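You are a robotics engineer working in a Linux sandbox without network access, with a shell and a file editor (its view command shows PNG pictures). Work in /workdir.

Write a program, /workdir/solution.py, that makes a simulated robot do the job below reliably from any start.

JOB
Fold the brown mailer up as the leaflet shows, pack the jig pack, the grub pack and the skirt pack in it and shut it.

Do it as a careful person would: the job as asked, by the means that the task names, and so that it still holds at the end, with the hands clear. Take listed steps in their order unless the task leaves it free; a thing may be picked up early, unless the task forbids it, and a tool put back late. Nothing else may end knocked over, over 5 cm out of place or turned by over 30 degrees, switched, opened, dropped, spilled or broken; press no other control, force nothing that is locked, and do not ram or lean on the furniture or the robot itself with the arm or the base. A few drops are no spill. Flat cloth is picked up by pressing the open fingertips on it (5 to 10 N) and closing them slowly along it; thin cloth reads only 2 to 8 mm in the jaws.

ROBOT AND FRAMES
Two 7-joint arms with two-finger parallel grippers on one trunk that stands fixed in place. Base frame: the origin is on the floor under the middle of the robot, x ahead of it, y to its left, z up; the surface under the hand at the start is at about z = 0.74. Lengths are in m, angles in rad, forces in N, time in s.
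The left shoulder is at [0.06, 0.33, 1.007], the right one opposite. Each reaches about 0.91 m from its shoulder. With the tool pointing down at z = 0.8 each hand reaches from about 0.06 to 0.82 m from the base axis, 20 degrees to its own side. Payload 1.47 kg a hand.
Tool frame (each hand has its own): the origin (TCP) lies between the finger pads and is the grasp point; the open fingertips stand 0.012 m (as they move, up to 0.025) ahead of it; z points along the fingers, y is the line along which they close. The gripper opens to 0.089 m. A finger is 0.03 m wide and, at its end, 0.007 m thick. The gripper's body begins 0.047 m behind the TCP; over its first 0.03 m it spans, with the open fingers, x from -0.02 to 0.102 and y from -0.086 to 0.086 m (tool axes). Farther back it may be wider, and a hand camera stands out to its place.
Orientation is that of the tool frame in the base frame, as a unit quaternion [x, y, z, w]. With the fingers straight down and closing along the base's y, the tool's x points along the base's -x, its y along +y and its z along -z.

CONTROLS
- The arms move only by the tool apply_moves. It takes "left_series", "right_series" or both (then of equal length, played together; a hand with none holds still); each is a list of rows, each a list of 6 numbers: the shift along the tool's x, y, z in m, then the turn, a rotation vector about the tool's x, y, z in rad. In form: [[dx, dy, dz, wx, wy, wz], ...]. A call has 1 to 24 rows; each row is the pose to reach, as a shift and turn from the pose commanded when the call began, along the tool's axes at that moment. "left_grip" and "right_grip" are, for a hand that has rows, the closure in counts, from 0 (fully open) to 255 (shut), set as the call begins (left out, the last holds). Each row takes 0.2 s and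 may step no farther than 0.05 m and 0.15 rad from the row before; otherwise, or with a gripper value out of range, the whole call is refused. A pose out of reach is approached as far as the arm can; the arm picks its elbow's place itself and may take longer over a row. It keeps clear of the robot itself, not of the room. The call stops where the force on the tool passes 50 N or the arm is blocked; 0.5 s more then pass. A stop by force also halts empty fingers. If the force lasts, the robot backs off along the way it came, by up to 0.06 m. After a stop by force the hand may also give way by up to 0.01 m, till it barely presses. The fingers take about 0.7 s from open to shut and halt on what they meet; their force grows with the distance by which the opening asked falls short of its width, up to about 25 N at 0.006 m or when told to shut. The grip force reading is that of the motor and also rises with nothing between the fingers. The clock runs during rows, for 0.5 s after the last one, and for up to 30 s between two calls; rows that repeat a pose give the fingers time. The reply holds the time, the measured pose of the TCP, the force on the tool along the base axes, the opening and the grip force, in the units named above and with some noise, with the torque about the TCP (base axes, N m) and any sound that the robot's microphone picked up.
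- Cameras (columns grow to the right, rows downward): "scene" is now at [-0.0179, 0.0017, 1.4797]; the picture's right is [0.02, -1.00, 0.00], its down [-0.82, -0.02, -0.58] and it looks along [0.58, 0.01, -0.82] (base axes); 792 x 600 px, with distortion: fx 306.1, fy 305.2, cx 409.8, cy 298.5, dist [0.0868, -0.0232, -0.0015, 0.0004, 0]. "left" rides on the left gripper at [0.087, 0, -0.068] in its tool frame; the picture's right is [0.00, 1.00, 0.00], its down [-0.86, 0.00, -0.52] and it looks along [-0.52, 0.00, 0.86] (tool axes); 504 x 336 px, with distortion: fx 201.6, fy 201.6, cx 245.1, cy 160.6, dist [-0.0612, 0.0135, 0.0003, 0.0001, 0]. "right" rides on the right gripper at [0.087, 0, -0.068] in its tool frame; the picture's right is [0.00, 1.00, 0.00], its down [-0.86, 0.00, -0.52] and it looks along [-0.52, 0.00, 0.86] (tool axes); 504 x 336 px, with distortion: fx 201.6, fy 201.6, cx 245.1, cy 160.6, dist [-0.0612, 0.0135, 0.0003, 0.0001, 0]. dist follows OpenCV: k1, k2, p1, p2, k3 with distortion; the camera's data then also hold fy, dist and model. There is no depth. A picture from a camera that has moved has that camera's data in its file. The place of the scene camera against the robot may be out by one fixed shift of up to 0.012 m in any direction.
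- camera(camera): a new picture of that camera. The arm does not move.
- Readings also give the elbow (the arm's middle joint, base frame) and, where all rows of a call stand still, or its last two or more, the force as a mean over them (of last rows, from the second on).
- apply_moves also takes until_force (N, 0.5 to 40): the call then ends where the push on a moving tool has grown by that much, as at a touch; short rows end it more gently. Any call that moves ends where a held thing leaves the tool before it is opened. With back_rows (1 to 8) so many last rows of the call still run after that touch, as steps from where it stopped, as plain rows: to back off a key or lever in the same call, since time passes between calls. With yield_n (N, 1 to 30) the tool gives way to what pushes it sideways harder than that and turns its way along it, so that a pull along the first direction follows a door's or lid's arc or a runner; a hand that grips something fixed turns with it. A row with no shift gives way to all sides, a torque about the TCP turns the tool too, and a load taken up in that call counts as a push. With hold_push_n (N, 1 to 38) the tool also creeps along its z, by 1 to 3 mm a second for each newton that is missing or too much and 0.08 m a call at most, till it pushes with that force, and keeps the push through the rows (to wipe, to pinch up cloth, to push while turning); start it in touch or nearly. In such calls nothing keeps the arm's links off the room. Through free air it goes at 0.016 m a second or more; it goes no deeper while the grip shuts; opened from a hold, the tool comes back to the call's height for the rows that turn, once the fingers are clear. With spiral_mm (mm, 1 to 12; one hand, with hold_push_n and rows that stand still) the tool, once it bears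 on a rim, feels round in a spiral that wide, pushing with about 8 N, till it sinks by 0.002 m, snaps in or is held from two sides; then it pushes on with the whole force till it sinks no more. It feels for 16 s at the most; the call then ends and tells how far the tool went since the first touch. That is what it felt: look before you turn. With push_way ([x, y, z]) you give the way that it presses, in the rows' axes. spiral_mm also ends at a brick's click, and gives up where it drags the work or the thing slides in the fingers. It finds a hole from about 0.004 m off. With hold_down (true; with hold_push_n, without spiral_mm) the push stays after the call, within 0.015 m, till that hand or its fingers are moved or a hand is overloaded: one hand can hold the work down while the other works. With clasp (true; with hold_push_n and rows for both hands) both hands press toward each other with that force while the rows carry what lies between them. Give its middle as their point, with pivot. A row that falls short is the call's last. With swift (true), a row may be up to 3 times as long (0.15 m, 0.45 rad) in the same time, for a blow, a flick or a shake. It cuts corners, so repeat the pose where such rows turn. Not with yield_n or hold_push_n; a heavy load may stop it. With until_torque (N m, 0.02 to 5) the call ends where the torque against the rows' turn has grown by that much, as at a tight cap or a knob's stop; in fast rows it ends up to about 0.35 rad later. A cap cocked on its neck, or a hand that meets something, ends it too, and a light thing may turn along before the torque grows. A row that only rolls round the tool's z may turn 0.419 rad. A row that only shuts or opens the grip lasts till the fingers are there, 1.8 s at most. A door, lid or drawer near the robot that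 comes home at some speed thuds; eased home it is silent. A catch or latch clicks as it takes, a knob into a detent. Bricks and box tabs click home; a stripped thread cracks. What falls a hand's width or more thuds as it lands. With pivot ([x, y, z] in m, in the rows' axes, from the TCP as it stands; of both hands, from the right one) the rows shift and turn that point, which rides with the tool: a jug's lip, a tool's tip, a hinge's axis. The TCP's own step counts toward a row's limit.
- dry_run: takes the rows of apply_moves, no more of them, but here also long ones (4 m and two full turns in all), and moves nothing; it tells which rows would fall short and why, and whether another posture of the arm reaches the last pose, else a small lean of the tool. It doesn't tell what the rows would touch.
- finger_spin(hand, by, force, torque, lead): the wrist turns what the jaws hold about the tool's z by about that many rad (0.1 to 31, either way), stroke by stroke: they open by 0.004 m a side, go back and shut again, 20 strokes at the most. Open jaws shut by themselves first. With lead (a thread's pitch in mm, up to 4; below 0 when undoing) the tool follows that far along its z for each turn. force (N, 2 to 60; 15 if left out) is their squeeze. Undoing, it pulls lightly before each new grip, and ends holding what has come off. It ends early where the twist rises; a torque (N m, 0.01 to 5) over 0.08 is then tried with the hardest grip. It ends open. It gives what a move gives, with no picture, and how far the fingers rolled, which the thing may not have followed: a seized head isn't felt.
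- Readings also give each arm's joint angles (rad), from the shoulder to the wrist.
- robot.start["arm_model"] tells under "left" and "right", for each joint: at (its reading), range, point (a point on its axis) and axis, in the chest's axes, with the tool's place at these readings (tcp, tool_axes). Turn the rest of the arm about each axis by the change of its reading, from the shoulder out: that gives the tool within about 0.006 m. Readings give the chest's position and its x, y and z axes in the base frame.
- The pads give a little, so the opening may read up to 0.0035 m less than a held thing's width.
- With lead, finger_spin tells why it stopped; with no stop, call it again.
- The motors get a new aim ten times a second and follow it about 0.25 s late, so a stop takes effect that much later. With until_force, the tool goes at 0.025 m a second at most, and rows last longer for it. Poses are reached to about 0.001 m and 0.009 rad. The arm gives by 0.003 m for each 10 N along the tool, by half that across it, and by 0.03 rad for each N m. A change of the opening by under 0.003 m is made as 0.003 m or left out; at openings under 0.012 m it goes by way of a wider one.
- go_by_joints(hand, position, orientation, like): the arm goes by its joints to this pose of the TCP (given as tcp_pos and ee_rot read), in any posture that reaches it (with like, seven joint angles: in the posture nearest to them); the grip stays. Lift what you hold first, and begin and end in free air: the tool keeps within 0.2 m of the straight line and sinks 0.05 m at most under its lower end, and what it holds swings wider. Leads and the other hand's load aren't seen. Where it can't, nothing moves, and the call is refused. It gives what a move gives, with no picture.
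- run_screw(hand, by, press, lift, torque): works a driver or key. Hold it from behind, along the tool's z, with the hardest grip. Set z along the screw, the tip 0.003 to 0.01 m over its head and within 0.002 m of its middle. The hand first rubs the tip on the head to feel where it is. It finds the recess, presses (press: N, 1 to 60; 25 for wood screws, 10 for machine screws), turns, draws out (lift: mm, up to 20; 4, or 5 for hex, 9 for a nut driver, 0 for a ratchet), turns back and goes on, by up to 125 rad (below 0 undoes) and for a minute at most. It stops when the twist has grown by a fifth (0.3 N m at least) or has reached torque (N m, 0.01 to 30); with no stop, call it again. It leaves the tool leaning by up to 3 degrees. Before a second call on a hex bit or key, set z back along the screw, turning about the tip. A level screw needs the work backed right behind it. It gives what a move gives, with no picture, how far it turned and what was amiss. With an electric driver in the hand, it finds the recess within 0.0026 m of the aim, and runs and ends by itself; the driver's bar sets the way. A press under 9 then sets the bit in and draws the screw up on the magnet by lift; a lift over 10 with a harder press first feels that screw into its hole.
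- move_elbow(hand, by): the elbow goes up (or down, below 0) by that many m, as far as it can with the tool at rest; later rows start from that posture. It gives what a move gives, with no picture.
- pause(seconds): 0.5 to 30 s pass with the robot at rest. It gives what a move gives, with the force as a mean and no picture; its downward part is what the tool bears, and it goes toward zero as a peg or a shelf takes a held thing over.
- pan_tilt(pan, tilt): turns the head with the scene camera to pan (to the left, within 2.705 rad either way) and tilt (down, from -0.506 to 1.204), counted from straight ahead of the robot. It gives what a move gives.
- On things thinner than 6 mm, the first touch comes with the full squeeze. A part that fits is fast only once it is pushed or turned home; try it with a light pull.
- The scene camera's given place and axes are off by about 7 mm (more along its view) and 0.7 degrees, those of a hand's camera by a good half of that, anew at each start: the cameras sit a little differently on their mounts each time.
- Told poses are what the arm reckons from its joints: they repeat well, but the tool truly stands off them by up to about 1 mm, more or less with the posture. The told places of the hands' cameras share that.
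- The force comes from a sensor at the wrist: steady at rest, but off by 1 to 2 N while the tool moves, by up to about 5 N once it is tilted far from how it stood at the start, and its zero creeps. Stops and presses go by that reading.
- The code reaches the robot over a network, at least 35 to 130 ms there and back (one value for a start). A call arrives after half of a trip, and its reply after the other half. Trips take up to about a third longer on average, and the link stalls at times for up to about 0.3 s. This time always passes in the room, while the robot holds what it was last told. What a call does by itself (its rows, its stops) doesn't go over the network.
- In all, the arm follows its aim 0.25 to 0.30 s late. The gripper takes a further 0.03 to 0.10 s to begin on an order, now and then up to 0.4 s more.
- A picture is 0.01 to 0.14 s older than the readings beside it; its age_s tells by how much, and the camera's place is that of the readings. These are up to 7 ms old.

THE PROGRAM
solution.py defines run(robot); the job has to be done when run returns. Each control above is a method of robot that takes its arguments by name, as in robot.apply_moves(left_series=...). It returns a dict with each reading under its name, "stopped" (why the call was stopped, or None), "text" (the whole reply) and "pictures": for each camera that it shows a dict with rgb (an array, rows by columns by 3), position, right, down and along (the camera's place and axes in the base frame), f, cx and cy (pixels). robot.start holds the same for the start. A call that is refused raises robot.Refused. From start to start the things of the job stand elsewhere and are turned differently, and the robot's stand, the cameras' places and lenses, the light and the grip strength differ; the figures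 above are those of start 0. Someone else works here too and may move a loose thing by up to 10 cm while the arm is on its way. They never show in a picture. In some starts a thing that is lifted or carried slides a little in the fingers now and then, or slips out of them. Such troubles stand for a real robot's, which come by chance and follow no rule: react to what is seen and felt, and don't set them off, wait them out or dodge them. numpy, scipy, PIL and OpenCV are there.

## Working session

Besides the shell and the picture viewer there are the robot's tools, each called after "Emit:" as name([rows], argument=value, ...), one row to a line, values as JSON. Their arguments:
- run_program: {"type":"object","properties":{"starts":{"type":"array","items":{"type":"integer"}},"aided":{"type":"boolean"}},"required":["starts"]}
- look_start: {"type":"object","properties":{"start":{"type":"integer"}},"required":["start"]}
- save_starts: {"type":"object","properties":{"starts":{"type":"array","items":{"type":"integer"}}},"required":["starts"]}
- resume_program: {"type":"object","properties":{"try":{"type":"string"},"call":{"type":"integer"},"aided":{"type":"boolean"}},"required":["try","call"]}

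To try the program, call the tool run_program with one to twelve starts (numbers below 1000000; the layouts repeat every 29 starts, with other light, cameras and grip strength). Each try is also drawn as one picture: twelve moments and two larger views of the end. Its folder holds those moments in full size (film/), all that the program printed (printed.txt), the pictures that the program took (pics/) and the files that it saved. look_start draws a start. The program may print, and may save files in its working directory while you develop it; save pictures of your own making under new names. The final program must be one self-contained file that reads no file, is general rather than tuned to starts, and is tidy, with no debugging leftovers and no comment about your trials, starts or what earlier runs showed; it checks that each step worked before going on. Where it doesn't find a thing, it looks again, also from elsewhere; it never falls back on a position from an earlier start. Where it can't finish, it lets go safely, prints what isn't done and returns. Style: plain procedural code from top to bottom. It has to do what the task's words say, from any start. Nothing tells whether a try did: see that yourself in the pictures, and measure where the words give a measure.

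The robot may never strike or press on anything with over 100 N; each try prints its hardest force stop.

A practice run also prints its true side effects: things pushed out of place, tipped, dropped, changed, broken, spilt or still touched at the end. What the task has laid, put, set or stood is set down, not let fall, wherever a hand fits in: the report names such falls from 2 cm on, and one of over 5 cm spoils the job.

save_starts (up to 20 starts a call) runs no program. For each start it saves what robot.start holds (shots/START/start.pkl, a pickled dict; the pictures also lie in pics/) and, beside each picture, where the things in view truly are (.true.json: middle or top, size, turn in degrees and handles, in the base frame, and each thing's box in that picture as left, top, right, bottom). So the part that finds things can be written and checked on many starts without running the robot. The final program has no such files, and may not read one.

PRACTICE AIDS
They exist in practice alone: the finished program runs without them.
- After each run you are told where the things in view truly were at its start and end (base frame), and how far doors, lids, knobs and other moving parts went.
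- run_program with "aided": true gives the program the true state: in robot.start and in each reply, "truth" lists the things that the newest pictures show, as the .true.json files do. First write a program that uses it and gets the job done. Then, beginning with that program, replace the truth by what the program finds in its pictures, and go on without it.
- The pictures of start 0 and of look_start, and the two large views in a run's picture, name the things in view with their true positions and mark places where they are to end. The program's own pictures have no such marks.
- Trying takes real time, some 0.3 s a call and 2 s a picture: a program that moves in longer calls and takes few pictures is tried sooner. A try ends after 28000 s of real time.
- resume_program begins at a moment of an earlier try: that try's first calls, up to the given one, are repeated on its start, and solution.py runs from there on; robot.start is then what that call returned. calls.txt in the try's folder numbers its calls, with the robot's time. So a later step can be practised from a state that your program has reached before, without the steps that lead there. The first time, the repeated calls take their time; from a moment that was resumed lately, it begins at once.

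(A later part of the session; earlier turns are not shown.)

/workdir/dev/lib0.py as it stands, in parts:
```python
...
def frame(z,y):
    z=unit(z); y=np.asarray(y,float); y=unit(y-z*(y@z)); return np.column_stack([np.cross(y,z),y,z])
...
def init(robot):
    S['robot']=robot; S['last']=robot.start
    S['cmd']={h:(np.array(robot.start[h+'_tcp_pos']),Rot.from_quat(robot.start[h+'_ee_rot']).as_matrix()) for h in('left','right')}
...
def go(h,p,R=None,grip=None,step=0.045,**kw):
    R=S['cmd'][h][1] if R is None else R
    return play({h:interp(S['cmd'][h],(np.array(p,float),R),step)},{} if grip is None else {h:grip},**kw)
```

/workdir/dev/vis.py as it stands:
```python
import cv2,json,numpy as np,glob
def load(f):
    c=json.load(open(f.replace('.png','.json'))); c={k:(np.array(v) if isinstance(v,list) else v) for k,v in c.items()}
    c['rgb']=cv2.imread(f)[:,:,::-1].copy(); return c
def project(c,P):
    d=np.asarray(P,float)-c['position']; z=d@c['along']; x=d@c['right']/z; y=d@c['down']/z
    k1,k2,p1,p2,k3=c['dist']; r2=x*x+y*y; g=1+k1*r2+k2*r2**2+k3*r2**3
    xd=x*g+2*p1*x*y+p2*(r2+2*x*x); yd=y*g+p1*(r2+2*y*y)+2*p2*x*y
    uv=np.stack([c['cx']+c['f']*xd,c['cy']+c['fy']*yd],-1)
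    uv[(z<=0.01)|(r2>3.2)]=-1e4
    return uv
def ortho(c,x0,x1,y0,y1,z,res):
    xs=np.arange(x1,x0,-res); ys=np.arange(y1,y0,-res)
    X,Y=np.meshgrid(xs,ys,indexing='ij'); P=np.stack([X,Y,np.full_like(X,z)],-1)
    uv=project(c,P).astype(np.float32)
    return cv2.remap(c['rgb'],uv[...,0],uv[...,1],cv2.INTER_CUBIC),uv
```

View /workdir/dev/a.png

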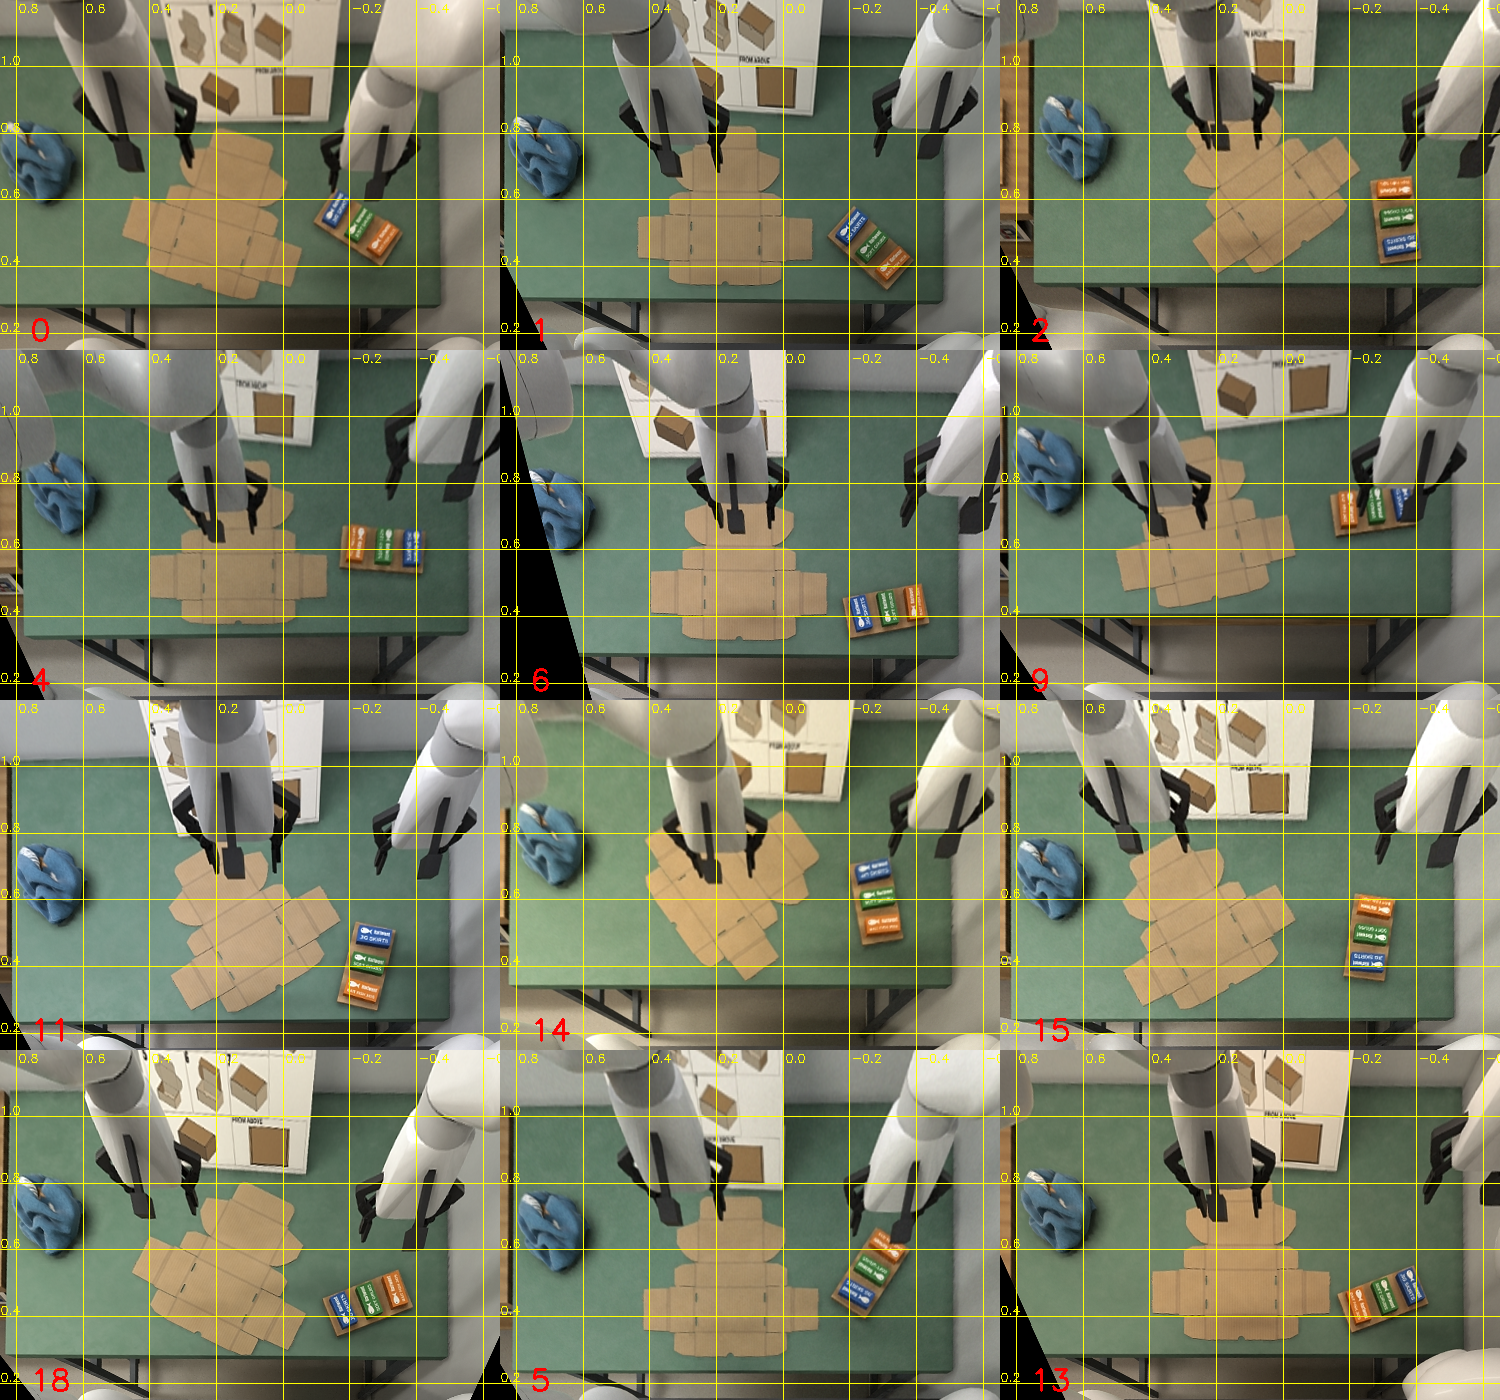

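```bash
cd /workdir; cat > dev/exp.py <<'EOF'
def run(robot):
    init(robot)
    D=frame([0,0,-1],[0,1,0])
    go('left',[0.45,0.3,0.95],frame([0,-1,0],[1,0,0]))
    r=go('right',[0.52,0.04,1.06],frame([-0.3,0,-1],[0,1,0]))
    for yv in ([1,0,0],[0,0,1]):
      go('left',[0.45,0.02,0.88],frame([0,-1,0],yv))
      for g in (0,128,255):
        r=go('left',[0.45,0.02,0.88],frame([0,-1,0],yv),grip=g)
        r=go('left',[0.45,0.02,0.88],frame([0,-1,0],yv),grip=g)
        print(g,r['left_tcp_pos'],r['left_ee_rot'],r['left_width'])
        robot.camera(camera='right')
    robot.camera(camera='scene')
    go('right',[0.45,-0.2,1.06],D)
    go('left',[0.45,0.2,0.95],D)
    r=go('left',[0.9,0.1,0.9],D); print(r['text']); print({k:v for k,v in r.items() if k not in('text','pictures') and 'left_' not in k and 'right_' not in k})
    r=robot.dry_run(left_series=[[0,0,0,0,0,0],[-0.1,0,0,0,0,0],[0.2,0,0,0,0,0]]); print(r)
    for g in (30,60,90,120,150,180,210,230,240,250):
        r=robot.apply_moves(left_series=[[0]*6],left_grip=g); print(g,r['left_width'])
EOF
cat dev/lib0.py dev/exp.py > solution.py
```

```text
(no output)
```

Emit:
run_program(starts=[1])

```text
start 1: the program ran to its end; ended at 45 s after 37 calls; force stops 0; side effects: none; picture: runs/004_start1/film.png
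truly, at the start (base frame, m): brown mailer middle [0.476, 0.17, 0.741], turned -90.0 degrees; jig pack middle [0.393, -0.323, 0.76], turned -45.0 degrees; brown mailer inside top [0.48, 0.17, 0.743], turned -90.0 degrees; grub pack middle [0.446, -0.263, 0.76], turned -42.0 degrees; skirt pack middle [0.499, -0.204, 0.76], turned -38.0 degrees; order board middle [0.446, -0.263, 0.746], turned -42.0 degrees; brown mailer front wall middle [0.373, 0.17, 0.741], turned to 0.0 degrees (shut 90.0, open 0.0); brown mailer right front ear middle [0.374, 0.035, 0.741], turned to -0.0 degrees (shut 90.0, open 0.0); brown mailer left front ear middle [0.374, 0.305, 0.741], turned to -0.0 degrees (shut 90.0, open 0.0); brown mailer back wall middle [0.579, 0.17, 0.741], turned to -0.0 degrees (shut 90.0, open 0.0); brown mailer right outer wall middle [0.476, 0.025, 0.741], turned to 0.0 degrees (shut 90.0, open 0.0); brown mailer left outer wall middle [0.476, 0.315, 0.741], turned to 0.0 degrees (shut 90.0, open 0.0); brown mailer right inner wall middle [0.476, -0.054, 0.741], turned to 0.0 degrees (shut 90.0, open 0.0); brown mailer right wall top middle [0.476, -0.015, 0.741], turned to 0.0 degrees (shut 90.0, open 0.0); brown mailer left wall top middle [0.476, 0.355, 0.741], turned to 0.0 degrees (shut 90.0, open 0.0); brown mailer right back ear middle [0.578, 0.035, 0.741], turned to 0.0 degrees (shut 90.0, open 0.0)
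truly, at the end (base frame, m): brown mailer middle [0.53, 0.18, 0.742], turned -95.0 degrees; jig pack middle [0.393, -0.323, 0.76], turned -45.0 degrees; brown mailer inside top [0.534, 0.179, 0.743], turned -95.0 degrees; grub pack middle [0.446, -0.263, 0.76], turned -42.0 degrees; skirt pack middle [0.499, -0.204, 0.76], turned -38.0 degrees; brown mailer back wall middle [0.633, 0.171, 0.742], turned to -0.0 degrees (shut 90.0, open 0.0); brown mailer left back ear middle [0.643, 0.306, 0.742], turned to 0.0 degrees (shut 90.0, open 0.0); brown mailer left outer wall middle [0.542, 0.324, 0.742], turned to 0.0 degrees (shut 90.0, open 0.0); brown mailer left wall top middle [0.546, 0.364, 0.742], turned to -0.0 degrees (shut 90.0, open 0.0); brown mailer left lid wing middle [0.745, 0.286, 0.742], turned to 0.1 degrees (shut 90.0, open 0.0); brown mailer lid middle [0.734, 0.162, 0.742], turned to 0.0 degrees (shut 90.0, open 0.0); brown mailer front wall middle [0.428, 0.189, 0.742], turned to 0.1 degrees (shut 90.0, open 0.0); brown mailer left inner wall middle [0.549, 0.403, 0.742], turned to -0.0 degrees (shut 90.0, open 0.0); brown mailer left front ear middle [0.44, 0.323, 0.742], turned to 0.0 degrees (shut 90.0, open 0.0); brown mailer right back ear middle [0.62, 0.036, 0.742], turned to 0.0 degrees (shut 90.0, open 0.0); brown mailer right outer wall middle [0.518, 0.035, 0.741], turned to -0.0 degrees (shut 90.0, open 0.0)
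truly, parts that move: brown mailer front wall turns from 90 (shut) to 0 (open) degrees: 0 at the start, 0 to 0.2 on the way, 0.1 at the end; brown mailer right front ear turns from 90 (shut) to 0 (open) degrees: -0 at the start, -0 to 0.1 on the way, 0.1 at the end; brown mailer left front ear turns from 90 (shut) to 0 (open) degrees: -0 at the start, -0 to -0 on the way, 0 at the end; brown mailer back wall turns from 90 (shut) to 0 (open) degrees: -0 at the start, -0 to -0 on the way, -0 at the end; brown mailer right outer wall turns from 90 (shut) to 0 (open) degrees: 0 at the start, 0 to 0.1 on the way, -0 at the end; brown mailer left outer wall turns from 90 (shut) to 0 (open) degrees: 0 at the start, 0 to 0.1 on the way, 0 at the end; brown mailer right inner wall turns from 90 (shut) to 0 (open) degrees: 0 at the start, 0 to 0.2 on the way, 0.1 at the end; brown mailer right wall top turns from 90 (shut) to 0 (open) degrees: 0 at the start, 0 to 0.5 on the way, 0.4 at the end
0 [0.4936, 0.0578, 0.7747] [0.324, 0.836, -0.307, 0.318] 0.0892
128 [0.4941, 0.057, 0.774] [0.324, 0.837, -0.311, 0.314] 0.0456
255 [0.494, 0.0562, 0.7721] [0.327, 0.838, -0.311, 0.306] 0.0
0 [0.497, 0.0511, 0.7799] [0.818, 0.359, -0.001, 0.449] 0.0869
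128 [0.4922, 0.0565, 0.7718] [0.815, 0.363, -0.002, 0.451] 0.0449
255 [0.4929, 0.0568, 0.7659] [0.815, 0.361, 0.001, 0.453] 0.0
time_s: 33.0
left_tcp_pos: [0.5875, 0.2377, 0.8402]
left_ee_rot: [-0.255, 0.898, 0.254, -0.254]
left_ft_force: [1.0, 0.5, 1.3]
left_ft_torque: [-0.15, 0.04, 0.08]
left_width: 0.0
left_grasp_force: 21.6
left_joint angles: [3.058, -1.45, -1.607, 0.634, -1.428, 2.381, -2.016]
left_elbow: [0.354, 0.302, 1.0403]
left hand out of reach, approached as far as the arm can: row 4 (row 4: joint 1 at its end (1 is at the shoulder); short by 0.011 m and 0.0 rad)
right_tcp_pos: [0.4495, -0.1999, 1.0597]
right_ee_rot: [0.0, 1.0, 0.001, -0.001]
right_ft_force: [0.0, 0.1, 0.0]
right_ft_torque: [-0.02, 0.0, -0.01]
right_width: 0.0887
right_grasp_force: 0.2
right_joint angles: [0.618, -0.241, -0.262, 2.018, -0.061, 1.358, -2.766]
right_elbow: [0.0511, -0.353, 1.3041]
left joints allow a turn about the tool's z of: [1.047, -5.061]
chest position: [-0.0, 0.0, 1.0071]
chest axes: [[1.0, 0.0001, 0.0], [-0.0001, 1.0, 0.0], [0.0, 0.0, 1.0]]
head pan, tilt: [-0.079, 0.998]
{'stopped': None, 'time_s': 33.0, 'left hand out of reach, approached as far as the arm can': 'row 4 (row 4: joint 1 at its end (1 is at the shoulder); short by 0.011 m and 0.0 rad)', "left joints allow a turn about the tool's z of": [1.047, -5.061], 'chest position': [-0.0, 0.0, 1.0071], 'chest axes': [[1.0, 0.0001, 0.0], [-0.0001, 1.0, 0.0], [0.0, 0.0, 1.0]], 'head pan, tilt': [-0.079, 0.998]}
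{'stopped': None, 'text': 'left hand would fall short: row 2, 3 (row 2: joint 1 at its end (1 is at the shoulder); short by 0.096 m and 0.0 rad; another posture of the arm reaches the last pose)', 'left hand would fall short': 'row 2, 3 (row 2: joint 1 at its end (1 is at the shoulder); short by 0.096 m and 0.0 rad; another posture of the arm reaches the last pose)', 'pictures': {}}
30 0.0789
60 0.0677
90 0.0576
120 0.0467
150 0.0367
180 0.0257
210 0.0156
230 0.0095
240 0.0056
250 0.0024
```

```bash
cd /workdir; cat > dev/kin.py <<'EOF'
import numpy as np, pickle
from scipy.spatial.transform import Rotation as Rot
def rotm(a,t):
    K=np.array([[0,-a[2],a[1]],[a[2],0,-a[0]],[-a[1],a[0],0]]); return np.eye(3)+np.sin(t)*K+(1-np.cos(t))*K@K
def fk(M,q,chest=np.array([0,0,1.007])):
    R=np.eye(3); t=np.zeros(3); P=[];A=[]
    for i in range(7):
        a=np.array(M['axis'][i]); a/=np.linalg.norm(a); p=np.array(M['point'][i])
        P.append(R@p+t+chest); A.append(R@a)
        Ri=rotm(a,q[i]-M['at'][i]); t=t+R@(p-Ri@p); R=R@Ri
    return R@np.array(M['tcp'])+t+chest, R@np.array(M['tool_axes']).T, np.array(P),np.array(A)
if __name__=='__main__':
    np.set_printoptions(precision=4,suppress=True)
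    for k in (0,7):
        s=pickle.load(open(f'shots/{k}/start.pkl','rb'))
        for h in('left','right'):
            p,R,P,A=fk(s['arm_model'][h],np.zeros(7)); print(h,p,R,P,A,sep='\n')
EOF
python3 dev/kin.py | head -42
```

```text
left
[-0.0411  0.3301  1.8893]
[[-1.      0.     -0.0001]
 [-0.     -1.      0.0001]
 [-0.0001  0.0001  1.    ]]
[[ 0.06    0.33    1.007 ]
 [ 0.06    0.33    1.007 ]
 [ 0.06    0.33    1.3001]
 [ 0.1125  0.33    1.3   ]
 [ 0.035   0.33    1.6425]
 [ 0.035   0.33    1.6425]
 [-0.041   0.3301  1.7395]]
[[ 0.      0.     -1.    ]
 [ 0.      1.      0.    ]
 [-0.      0.0001 -1.    ]
 [ 0.      1.     -0.    ]
 [ 0.     -0.     -1.    ]
 [-0.      1.     -0.0001]
 [ 0.0001 -0.0001 -1.    ]]
right
[-0.0409 -0.33    1.8895]
[[-1.     -0.0001  0.    ]
 [ 0.0001 -1.      0.    ]
 [ 0.      0.      1.    ]]
[[ 0.06   -0.33    1.007 ]
 [ 0.06   -0.33    1.007 ]
 [ 0.06   -0.33    1.3   ]
 [ 0.1125 -0.33    1.3001]
 [ 0.0351 -0.33    1.6426]
 [ 0.0351 -0.33    1.6426]
 [-0.0409 -0.33    1.7397]]
[[ 0.      0.      1.    ]
 [ 0.0001  1.      0.    ]
 [ 0.     -0.      1.    ]
 [ 0.0001  1.      0.    ]
 [ 0.0001 -0.      1.    ]
 [ 0.0001  1.     -0.    ]
 [ 0.      0.      1.    ]]
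left
[-0.041   0.33    1.8893]
[[-1. -0. -0.]
 [ 0. -1.  0.]
```

```bash
cd /workdir; cat > dev/lib0.py <<'EOF'
import numpy as np, cv2, json, os
from scipy.spatial.transform import Rotation as Rot
np.set_printoptions(precision=4,suppress=True,linewidth=200)
HANDS=('left','right')
def unit(v):
    v=np.asarray(v,float); return v/np.linalg.norm(v)
def frame(z,x):
    z=unit(z); x=np.asarray(x,float); x=unit(x-z*(x@z)); return np.column_stack([x,np.cross(z,x),z])
def rotm(a,t):
    K=np.array([[0,-a[2],a[1]],[a[2],0,-a[0]],[-a[1],a[0],0]]); return np.eye(3)+np.sin(t)*K+(1-np.cos(t))*K@K
def rotvec(R): return Rot.from_matrix(R).as_rotvec()
S={}
def fk(h,q):
    M=S['model'][h]; chest=S['chest']
    R=np.eye(3); t=np.zeros(3); P=[];A=[]
    for i in range(7):
        a=unit(M['axis'][i]); p=np.array(M['point'][i])
        P.append(R@p+t+chest); A.append(R@a)
        Ri=rotm(a,q[i]-M['at'][i]); t=t+R@(p-Ri@p); R=R@Ri
    return R@np.array(M['tcp'])+t+chest, R@np.array(M['tool_axes']).T, np.array(P),np.array(A)
def ik(h,pose,j3=0.0):
    p,R=pose; sg=-1 if h=='left' else 1
    sh=np.array(S['model'][h]['point'][0])+S['chest']
    w=p-0.247*R[:,2]-sh; head=np.arctan2(w[1],w[0])
    q=np.array([sg*head-j3*0.8,0.4,j3,1.7,0,1.0,0])
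    _,R0,_,_=fk(h,q); d=R0.T@R; q[6]=sg*np.arctan2(d[1,0],d[0,0])
    free=[0,1,3,4,5,6]
    for it in range(100):
        p0,R0,P,A=fk(h,q); e=np.r_[p-p0,0.3*rotvec(R@R0.T)]
        if np.linalg.norm(e)<1e-4: break
        J=np.vstack([np.cross(A,p0-P).T,0.3*A.T])[:,free]
        dq=J.T@np.linalg.solve(J@J.T+1e-4*np.eye(6),e); q[free]+=dq*min(1,0.3/np.abs(dq).max())
    q[[4,6]]=(q[[4,6]]+np.pi)%(2*np.pi)-np.pi
    return q,np.linalg.norm(e)
def init(robot):
    S['robot']=robot; S['last']=dict(robot.start); S['model']=robot.start.get('arm_model') or MODEL; S['chest']=np.array([0,0,1.007])
    S['cmd']={h:meas(h) for h in HANDS}
def meas(h):
    r=S['last']; return np.array(r[h+'_tcp_pos']),Rot.from_quat(r[h+'_ee_rot']).as_matrix()
def force(h): return np.array(S['last'][h+'_ft_force'])
def note(r):
    S['last']=r
    for k,v in r.items():
        if k not in('text','pictures','truth','stopped','time_s','chest position','chest axes','head pan, tilt') and not k.startswith(('left_','right_')) and 'joints allow' not in k: print('   NOTE',k,':',v)
    if r['stopped']: print('   STOP',r['stopped'])
    return r
def interp(a,b,step=0.045,turn=0.14):
    rv=rotvec(a[1].T@b[1])
    n=int(max(1,np.ceil(np.linalg.norm(b[0]-a[0])/step),np.ceil(np.linalg.norm(rv)/turn)))
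    return [(a[0]+(b[0]-a[0])*k/n,a[1]@Rot.from_rotvec(rv*k/n).as_matrix()) for k in range(1,n+1)]
def play(paths,grip={},**kw):
    n=max(len(p) for p in paths.values())
    paths={h:list(p)+[p[-1]]*(n-len(p)) for h,p in paths.items()}
    for i in range(0,n,24):
        a={}
        for h,p in paths.items():
            p0,R0=S['cmd'][h]
            a[h+'_series']=[[float(x) for x in np.r_[R0.T@(q-p0),rotvec(R0.T@R)]] for q,R in p[i:i+24]]
            if h in grip: a[h+'_grip']=int(grip[h])
        r=note(S['robot'].apply_moves(**a,**kw))
        if r['stopped'] or any('out of reach' in k for k in r) or 'hold_push_n' in kw:
            for h in paths: S['cmd'][h]=meas(h)
            return r
        for h,p in paths.items(): S['cmd'][h]=p[i:i+24][-1]
    return r
def go(h,p,R=None,grip=None,step=0.045,rest=0,**kw):
    R=S['cmd'][h][1] if R is None else R
    path=interp(S['cmd'][h],(np.array(p,float),R),step)
    return play({h:path+[path[-1]]*rest},{} if grip is None else {h:grip},**kw)
def jump(h,p,R,j3=0.0):
    q,e=ik(h,(np.array(p,float),R),j3)
    r=note(S['robot'].go_by_joints(hand=h,position=[float(x) for x in p],orientation=[float(x) for x in Rot.from_matrix(R).as_quat()],like=[float(x) for x in q]))
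    S['cmd'][h]=(np.array(p,float),R)
    print('jump',h,q,round(e,4),r[h+'_joint angles'],meas(h)[0]-p)
    return r
def angles(cam='scene'):
    r=S['robot'].camera(camera=cam); out={}
    for t in r.get('truth',[]):
        if 'now' in t: out[t['name'][13:]]=t['now']
        elif t['name']=='brown mailer': out['pose']=(t['centre'],t['yaw'],t['tilt'])
    return out
EOF
cat > dev/exp.py <<'EOF'
def run(robot):
    init(robot)
    jump('right',[0.48,-0.13,1.05],frame([0,0.3,-1],[0,-1,0]),0.0)
    jump('left',[0.45,0.15,0.95],frame([0,-0.6,-0.8],[0,1,0]))
    go('right',[0.46,-0.06,1.0],frame([0,0.3,-1],[0,-1,0]))
    for xv in ([0,1,0],[1,0,0]):
      R=frame([0,-0.8,-0.6],xv)
      go('left',[0.46,0.0,0.86],R)
      for g in (0,128,255):
        r=go('left',[0.46,0.0,0.86],R,grip=g,rest=4)
        print(g,r['left_tcp_pos'],r['left_ee_rot'],r['left_width'],r['left_joint angles'])
        robot.camera(camera='right')
    robot.camera(camera='scene')
    go('right',[0.48,-0.15,1.05])
    R=frame([0,0,-1],[0,-1,0])
    go('left',[0.5,0.2,0.85],R)
    for xy in ([0.476,0.17],[0.62,0.42]):
      go('left',xy+[0.82])
      for g in (255,200,128,0):
        go('left',xy+[0.78],grip=g,rest=4); f0=force('left')
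        r=go('left',xy+[0.74],step=0.002,until_force=3)
        print(g,r['left_tcp_pos'],r['left_width'],f0,force('left'),r['left_joint angles'])
      go('left',xy+[0.82])
    print(r['text'])
EOF
cat dev/lib0.py dev/exp.py > solution.py
```

```text
(no output)
```

Emit:
run_program(starts=[1])

```text
start 1: the program ran to its end; ended at 75 s after 40 calls; force stops 0; side effects: none; picture: runs/005_start1/film.png
truly, at the start (base frame, m): brown mailer middle [0.476, 0.17, 0.741], turned -90.0 degrees; jig pack middle [0.393, -0.323, 0.76], turned -45.0 degrees; brown mailer inside top [0.48, 0.17, 0.743], turned -90.0 degrees; grub pack middle [0.446, -0.263, 0.76], turned -42.0 degrees; skirt pack middle [0.499, -0.204, 0.76], turned -38.0 degrees; order board middle [0.446, -0.263, 0.746], turned -42.0 degrees; brown mailer front wall middle [0.373, 0.17, 0.741], turned to 0.0 degrees (shut 90.0, open 0.0); brown mailer right front ear middle [0.374, 0.035, 0.741], turned to -0.0 degrees (shut 90.0, open 0.0); brown mailer left front ear middle [0.374, 0.305, 0.741], turned to -0.0 degrees (shut 90.0, open 0.0); brown mailer back wall middle [0.579, 0.17, 0.741], turned to -0.0 degrees (shut 90.0, open 0.0); brown mailer right outer wall middle [0.476, 0.025, 0.741], turned to 0.0 degrees (shut 90.0, open 0.0); brown mailer left outer wall middle [0.476, 0.315, 0.741], turned to 0.0 degrees (shut 90.0, open 0.0); brown mailer right inner wall middle [0.476, -0.054, 0.741], turned to 0.0 degrees (shut 90.0, open 0.0); brown mailer right wall top middle [0.476, -0.015, 0.741], turned to 0.0 degrees (shut 90.0, open 0.0); brown mailer left wall top middle [0.476, 0.355, 0.741], turned to 0.0 degrees (shut 90.0, open 0.0); brown mailer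 right back ear middle [0.578, 0.035, 0.741], turned to 0.0 degrees (shut 90.0, open 0.0)
truly, at the end (base frame, m): brown mailer middle [0.476, 0.17, 0.741], turned -90.0 degrees; jig pack middle [0.393, -0.323, 0.76], turned -45.0 degrees; brown mailer inside top [0.48, 0.17, 0.743], turned -90.0 degrees; grub pack middle [0.446, -0.263, 0.76], turned -42.0 degrees; skirt pack middle [0.499, -0.204, 0.76], turned -38.0 degrees; brown mailer left back ear middle [0.577, 0.305, 0.742], turned to 0.0 degrees (shut 90.0, open 0.0); brown mailer left lid wing middle [0.681, 0.295, 0.741], turned to 0.0 degrees (shut 90.0, open 0.0); brown mailer left inner wall middle [0.475, 0.394, 0.742], turned to -0.0 degrees (shut 90.0, open 0.0); brown mailer left wall top middle [0.475, 0.355, 0.742], turned to -0.0 degrees (shut 90.0, open 0.0); brown mailer left outer wall middle [0.475, 0.315, 0.742], turned to 0.0 degrees (shut 90.0, open 0.0); brown mailer back wall middle [0.579, 0.17, 0.741], turned to -0.0 degrees (shut 90.0, open 0.0); brown mailer lid middle [0.68, 0.17, 0.741], turned to 0.0 degrees (shut 90.0, open 0.0); blue t-shirt middle [0.703, 0.687, 0.77], its own corners (two of the hem, then the upper outer ends) [[0.738, 0.8, 0.743], [0.646, 0.692, 0.742], [0.661, 0.679, 0.754], [0.778, 0.726, 0.741]], the middle of its top edge [0.675, 0.625, 0.745], 19% lying open; brown mailer left front ear middle [0.374, 0.305, 0.742], turned to -0.0 degrees (shut 90.0, open 0.0); brown mailer tuck flap middle [0.778, 0.17, 0.741], turned to -0.0 degrees (shut 90.0, open 0.0); brown mailer right inner wall middle [0.476, -0.054, 0.742], turned to -0.0 degrees (shut 90.0, open 0.0)
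truly, parts that move: brown mailer front wall turns from 90 (shut) to 0 (open) degrees: 0 at the start, 0 to 0 on the way, 0 at the end; brown mailer right front ear turns from 90 (shut) to 0 (open) degrees: -0 at the start, -0 to -0 on the way, -0 at the end; brown mailer left front ear turns from 90 (shut) to 0 (open) degrees: -0 at the start, -0 to -0 on the way, -0 at the end; brown mailer back wall turns from 90 (shut) to 0 (open) degrees: -0 at the start, -0 to -0 on the way, -0 at the end; brown mailer right outer wall turns from 90 (shut) to 0 (open) degrees: 0 at the start, 0 to 0 on the way, 0 at the end; brown mailer left outer wall turns from 90 (shut) to 0 (open) degrees: 0 at the start, 0 to 0 on the way, 0 at the end; brown mailer right inner wall turns from 90 (shut) to 0 (open) degrees: 0 at the start, 0 to 0 on the way, -0 at the end; brown mailer right wall top turns from 90 (shut) to 0 (open) degrees: 0 at the start, 0 to 0 on the way, -0 at the end
 row's line, as far along as the tool got
255 [0.6199, 0.4192, 0.7642] 0.0 [0.  0.2 0. ] [0.2 0.3 0.1] [-0.101, 0.599, -0.063, 1.833, 0.059, 0.71, -1.768]
   NOTE stopped in row 10 (left hand) : the force on the tool changed by as much as was asked; the commanded pose now lies on the row's line, as far along as the tool got
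   STOP stopped in row 10 (left hand): the force on the tool changed by as much as was asked; the commanded pose now lies on the row's line, as far along as the tool got
200 [0.6202, 0.4203, 0.7649] 0.0189 [0.1 0.5 0.2] [-0.4  0.3  0.5] [-0.106, 0.599, -0.061, 1.829, 0.056, 0.714, -1.766]
   NOTE stopped in row 11 (left hand) : the force on the tool changed by as much as was asked; the commanded pose now lies on the row's line, as far along as the tool got
   STOP stopped in row 11 (left hand): the force on the tool changed by as much as was asked; the commanded pose now lies on the row's line, as far along as the tool got
128 [0.62, 0.4203, 0.7634] 0.044 [-0.1  0.2 -0.2] [0.  0.  0.5] [-0.108, 0.6, -0.058, 1.829, 0.052, 0.712, -1.765]
   NOTE stopped in row 17 (left hand) : the force on the tool changed by as much as was asked; the commanded pose now lies on the row's line, as far along as the tool got
   STOP stopped in row 17 (left hand): the force on the tool changed by as much as was asked; the commanded pose now lies on the row's line, as far along as the tool got
0 [0.62, 0.4193, 0.752] 0.0887 [-0.2  0.3  0. ] [-0.3  0.3  0.5] [-0.112, 0.625, -0.051, 1.829, 0.049, 0.688, -1.761]
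time_s: 74.2
left_tcp_pos: [0.62, 0.4193, 0.752]
left_ee_rot: [0.708, -0.706, 0.001, 0.001]
left_ft_force: [-0.3, 0.3, 0.5]
left_ft_torque: [-0.03, -0.05, 0.01]
left_width: 0.0887
left_grasp_force: 0.7
left_joint angles: [-0.112, 0.625, -0.051, 1.829, 0.049, 0.688, -1.761]
left_elbow: [0.2719, 0.3569, 1.214]
right_tcp_pos: [0.4798, -0.15, 1.0501]
right_ee_rot: [-0.699, 0.7, 0.103, 0.103]
right_ft_force: [0.0, 0.0, 0.3]
right_ft_torque: [-0.03, 0.0, -0.01]
right_width: 0.0887
right_grasp_force: 0.1
right_joint angles: [0.295, -0.152, -0.021, 2.009, 0.295, 1.218, 1.754]
right_elbow: [0.067, -0.3291, 1.305]
left joints allow a turn about the tool's z of: [1.92, -5.411]
chest position: [-0.0, 0.0, 1.0071]
chest axes: [[1.0, 0.0, 0.0], [0.0, 1.0, 0.0], [0.0, 0.0, 1.0]]
head pan, tilt: [-0.079, 0.998]
stopped in row 17 (left hand): the force on the tool changed by as much as was asked; the commanded pose now lies on the row's line, as far along as the tool got
```

```bash
cd /workdir; grep -v -e NOTE -e STOP runs/005_start1/printed.txt | head -16; ls runs/005_start1/pics/*.png | tr '\n' ' '; python3 -c "
import sys; sys.path.insert(0,'dev')
from vis import *
from scipy.spatial.transform import Rotation as Rot
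import re
L=[l for l in open('runs/005_start1/printed.txt') if re.match(r'\d+ \[',l)][:6]
fs=sorted(glob.glob('runs/005_start1/pics/*_right.png'))[1:]
ims=[]
for k,(l,f) in enumerate(zip(L,fs)):
    a=re.findall(r'\[[^\]]*\]',l); p=np.array(eval(a[0])); R=Rot.from_quat(eval(a[1])).as_matrix()
    c=load(f); res=0.0004
    zs=np.arange(-0.19,0.04,res); ws=np.arange(-0.11,0.11,res)
    Z,W=np.meshgrid(zs,ws,indexing='ij')
    P=p+Z[...,None]*R[:,2]+W[...,None]*R[:,1 if k<3 else 0]
    uv=project(c,P).astype(np.float32); im=cv2.remap(c['rgb'],uv[...,0],uv[...,1],cv2.INTER_CUBIC)[:,:,::-1].copy()
    im=(255*(im/255.)**0.6).astype(np.uint8)
    for z in np.arange(-0.18,0.04,0.02):
        r=int(round((z+0.19)/res)); cv2.line(im,(0,r),(600,r),(0,255,255)); cv2.putText(im,'%.2f'%z,(0,r-2),0,0.4,(0,0,255))
    for w in np.arange(-0.1,0.11,0.02):
        r=int(round((w+0.11)/res)); cv2.line(im,(r,0),(r,600),(0,255,255)); cv2.putText(im,'%.2f'%w,(r+2,12),0,0.4,(0,0,255))
    ims.append(im)
cv2.imwrite('dev/a.png',np.vstack([np.hstack(ims[:3]),np.hstack(ims[3:])]))
"
```

```text
jump right [ 0.3161 -0.132   0.      1.9902  0.2968  1.2057  1.7912] 0.0 [0.326, -0.133, -0.009, 1.991, 0.297, 1.204, 1.787] [-0.0005  0.     -0.0001]
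jump left [ 0.1585 -0.1737  0.      2.3869  0.7928  0.9823  1.255 ] 0.0 [0.155, -0.175, 0.0, 2.388, 0.794, 0.984, 1.251] [0.0001 0.0004 0.0001]
0 [0.4595, -0.0001, 0.8595] [0.632, 0.633, -0.316, 0.315] 0.0887 [0.305, 0.229, 0.147, 2.288, 1.447, 0.782, 0.827]
128 [0.4595, -0.0001, 0.8595] [0.632, 0.633, -0.316, 0.315] 0.044 [0.305, 0.229, 0.147, 2.288, 1.447, 0.782, 0.827]
255 [0.4595, -0.0001, 0.8595] [0.632, 0.633, -0.316, 0.315] 0.0 [0.305, 0.229, 0.147, 2.288, 1.447, 0.782, 0.827]
0 [0.4598, -0.0001, 0.8597] [0.895, 0.0, -0.001, 0.447] 0.0887 [0.278, 0.23, 0.176, 2.286, 1.443, 0.778, -0.744]
128 [0.4598, -0.0001, 0.8597] [0.895, 0.0, -0.001, 0.447] 0.0444 [0.278, 0.23, 0.176, 2.286, 1.443, 0.778, -0.744]
255 [0.4598, -0.0, 0.8596] [0.895, 0.001, 0.0, 0.447] 0.0 [0.278, 0.23, 0.176, 2.286, 1.443, 0.778, -0.744]
255 [0.4761, 0.1702, 0.7672] 0.0 [-0.3  0.3  0.2] [0.4 0.2 0.6] [0.323, 0.286, 0.044, 2.34, -0.023, 0.515, -1.187]
200 [0.4759, 0.1703, 0.768] 0.0189 [ 0.2  0.4 -0.2] [0.2 0.2 0.7] [0.319, 0.283, 0.045, 2.34, -0.024, 0.517, -1.187]
128 [0.476, 0.1695, 0.7666] 0.044 [ 0.   0.2 -0.1] [0.2 0.1 0.6] [0.318, 0.288, 0.047, 2.339, -0.026, 0.513, -1.183]
0 [0.4765, 0.1705, 0.7551] 0.0884 [-0.1  0.4 -0.2] [0.1 0.1 0.7] [0.314, 0.319, 0.049, 2.337, -0.031, 0.485, -1.18]
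255 [0.6199, 0.4192, 0.7642] 0.0 [0.  0.2 0. ] [0.2 0.3 0.1] [-0.101, 0.599, -0.063, 1.833, 0.059, 0.71, -1.768]
200 [0.6202, 0.4203, 0.7649] 0.0189 [0.1 0.5 0.2] [-0.4  0.3  0.5] [-0.106, 0.599, -0.061, 1.829, 0.056, 0.714, -1.766]
128 [0.62, 0.4203, 0.7634] 0.044 [-0.1  0.2 -0.2] [0.  0.  0.5] [-0.108, 0.6, -0.058, 1.829, 0.052, 0.712, -1.765]
0 [0.62, 0.4193, 0.752] 0.0887 [-0.2  0.3  0. ] [-0.3  0.3  0.5] [-0.112, 0.625, -0.051, 1.829, 0.049, 0.688, -1.761]
runs/005_start1/pics/000_left.png runs/005_start1/pics/000_right.png runs/005_start1/pics/000_scene.png runs/005_start1/pics/008_right.png runs/005_start1/pics/011_right.png runs/005_start1/pics/013_right.png runs/005_start1/pics/017_right.png runs/005_start1/pics/019_right.png runs/005_start1/pics/022_right.png runs/005_start1/pics/023_scene.png 
```

View /workdir/dev/a.png

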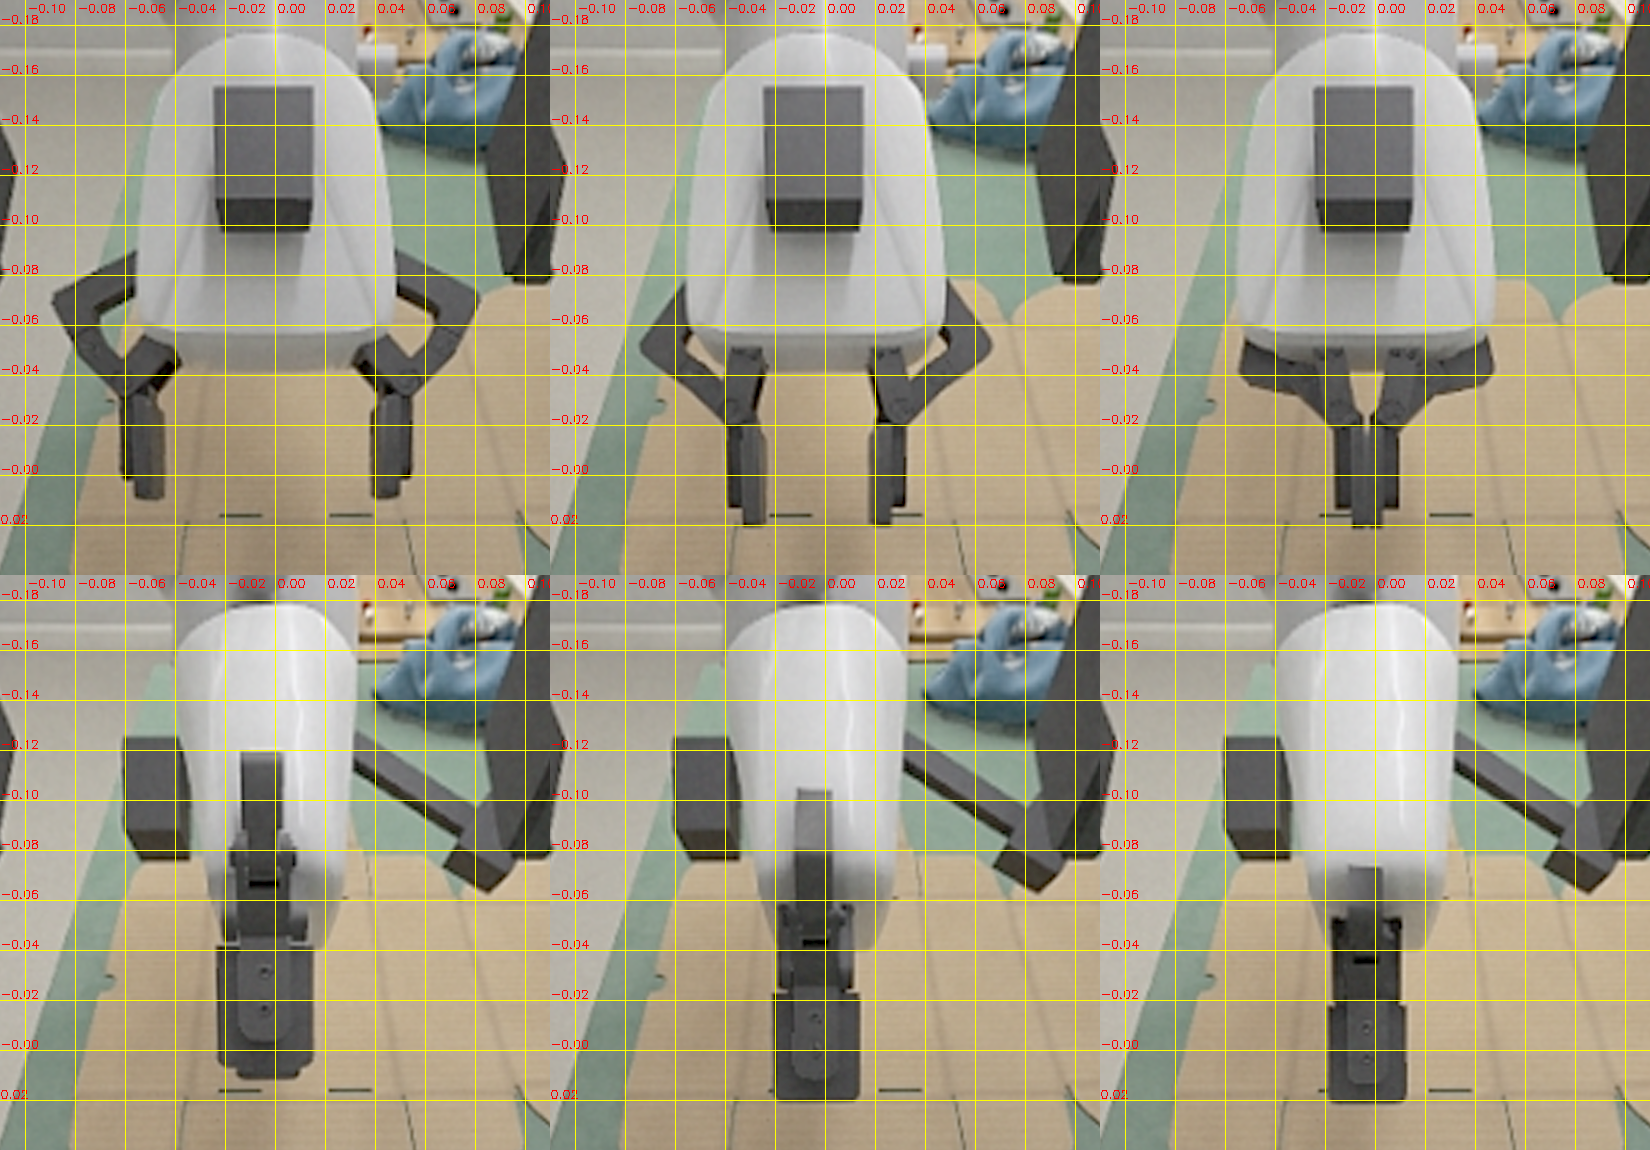

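```bash
cd /workdir; python3 - <<'EOF'
s=open('dev/lib0.py').read()
s=s.replace("and 'joints allow' not in k: print","and 'joints allow' not in k and not k.startswith('stopped'): print")
s=s.replace("print('   STOP',r['stopped'])","print('   STOP',r['stopped'][:100])")
s+='''
def tr():
    out={}
    for t in S['last'].get('truth',[]):
        if 'now' in t: out[t['name'][13:]]=t['now']
        elif t['name']=='brown mailer': out['pose']=(t['centre'],t['yaw'],t['tilt'])
    return out
TIP=0.0242
def tipgo(h,p,R=None,**kw):
    R=S['cmd'][h][1] if R is None else R
    return go(h,np.array(p)-TIP*R[:,2],R,**kw)
'''
open('dev/lib0.py','w').write(s)
EOF
cat > dev/exp.py <<'EOF'
def run(robot):
    init(robot)
    C=np.array([0.476,0.17,0.74])
    Rh=frame([0.2,0.5,-0.85],[0.4,1,0])
    Rl=frame([0,0,-1],[0,1,0])
    jump('left',[0.32,0.24,0.92],Rl)
    jump('right',[0.48,0.05,0.92],Rh)
    tipgo('right',C+[0.02,-0.05,0.02],Rh,grip=255)
    r=tipgo('right',C+[0.02,-0.05,0.0],Rh,step=0.003,until_force=3)
    r=play({'right':[S['cmd']['right']]*5},hold_push_n=15,hold_down=True); print(r['text'])
    v=0.06
    tipgo('left',C+[-0.14-0.012,v,0.02],Rl,grip=255)
    tipgo('left',C+[-0.14-0.012,v,0.0005],Rl,step=0.005)
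    r=tipgo('left',C+[-0.14+0.0,v,0.0005],Rl,step=0.001,until_force=2)
    p0=meas('left')[0]+TIP*Rl[:,2]; print(p0-C,force('left'),force('right'))
    robot.camera(camera='left');robot.camera(camera='scene')
    L=0.0735
    def E(th):
        th=np.radians(th); return np.array([-L*np.cos(th)-0.0015*np.sin(th),0,L*np.sin(th)-0.0015*np.cos(th)])
    tipgo('left',p0+[0.0007,0,0],rest=2); print(force('left'))
    for th in (3,6,10,15,20,30,40,50):
        tipgo('left',p0+E(th)-E(0)+[0.0007,0,0],step=0.003,rest=2); print(th,force('left'),force('right'),tr().get('front wall'),tr().get('pose'))
    H=C+[-0.0665,v,0.0015]
    def back():
        p=S['cmd']['left'][0].copy()
        go('left',p+[0,0,0]); 
        tipgo('left',H+[-0.085,0,0.05],step=0.01,rest=3); a=tr().get('front wall'); robot.pause(seconds=3); S['last']=robot.pause(seconds=3); print('   free',a,tr().get('front wall'),force('left'))
    for th in (60,75,90,105,120,135):
        t=np.radians(th)
        if th<=90: p=H+E(th)+[-0.007,0,-0.008]
        else: p=H+0.06*np.array([-np.cos(t),0,np.sin(t)])+[-0.0075,0,0]
        tipgo('left',p,step=0.008,rest=3); print(th,force('left'),force('right'),tr().get('front wall'),tr().get('pose'))
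        if th>=75: back()
    robot.camera(camera='left');robot.camera(camera='scene')
EOF
cat dev/lib0.py dev/exp.py > solution.py
```

```text
(no output)
```

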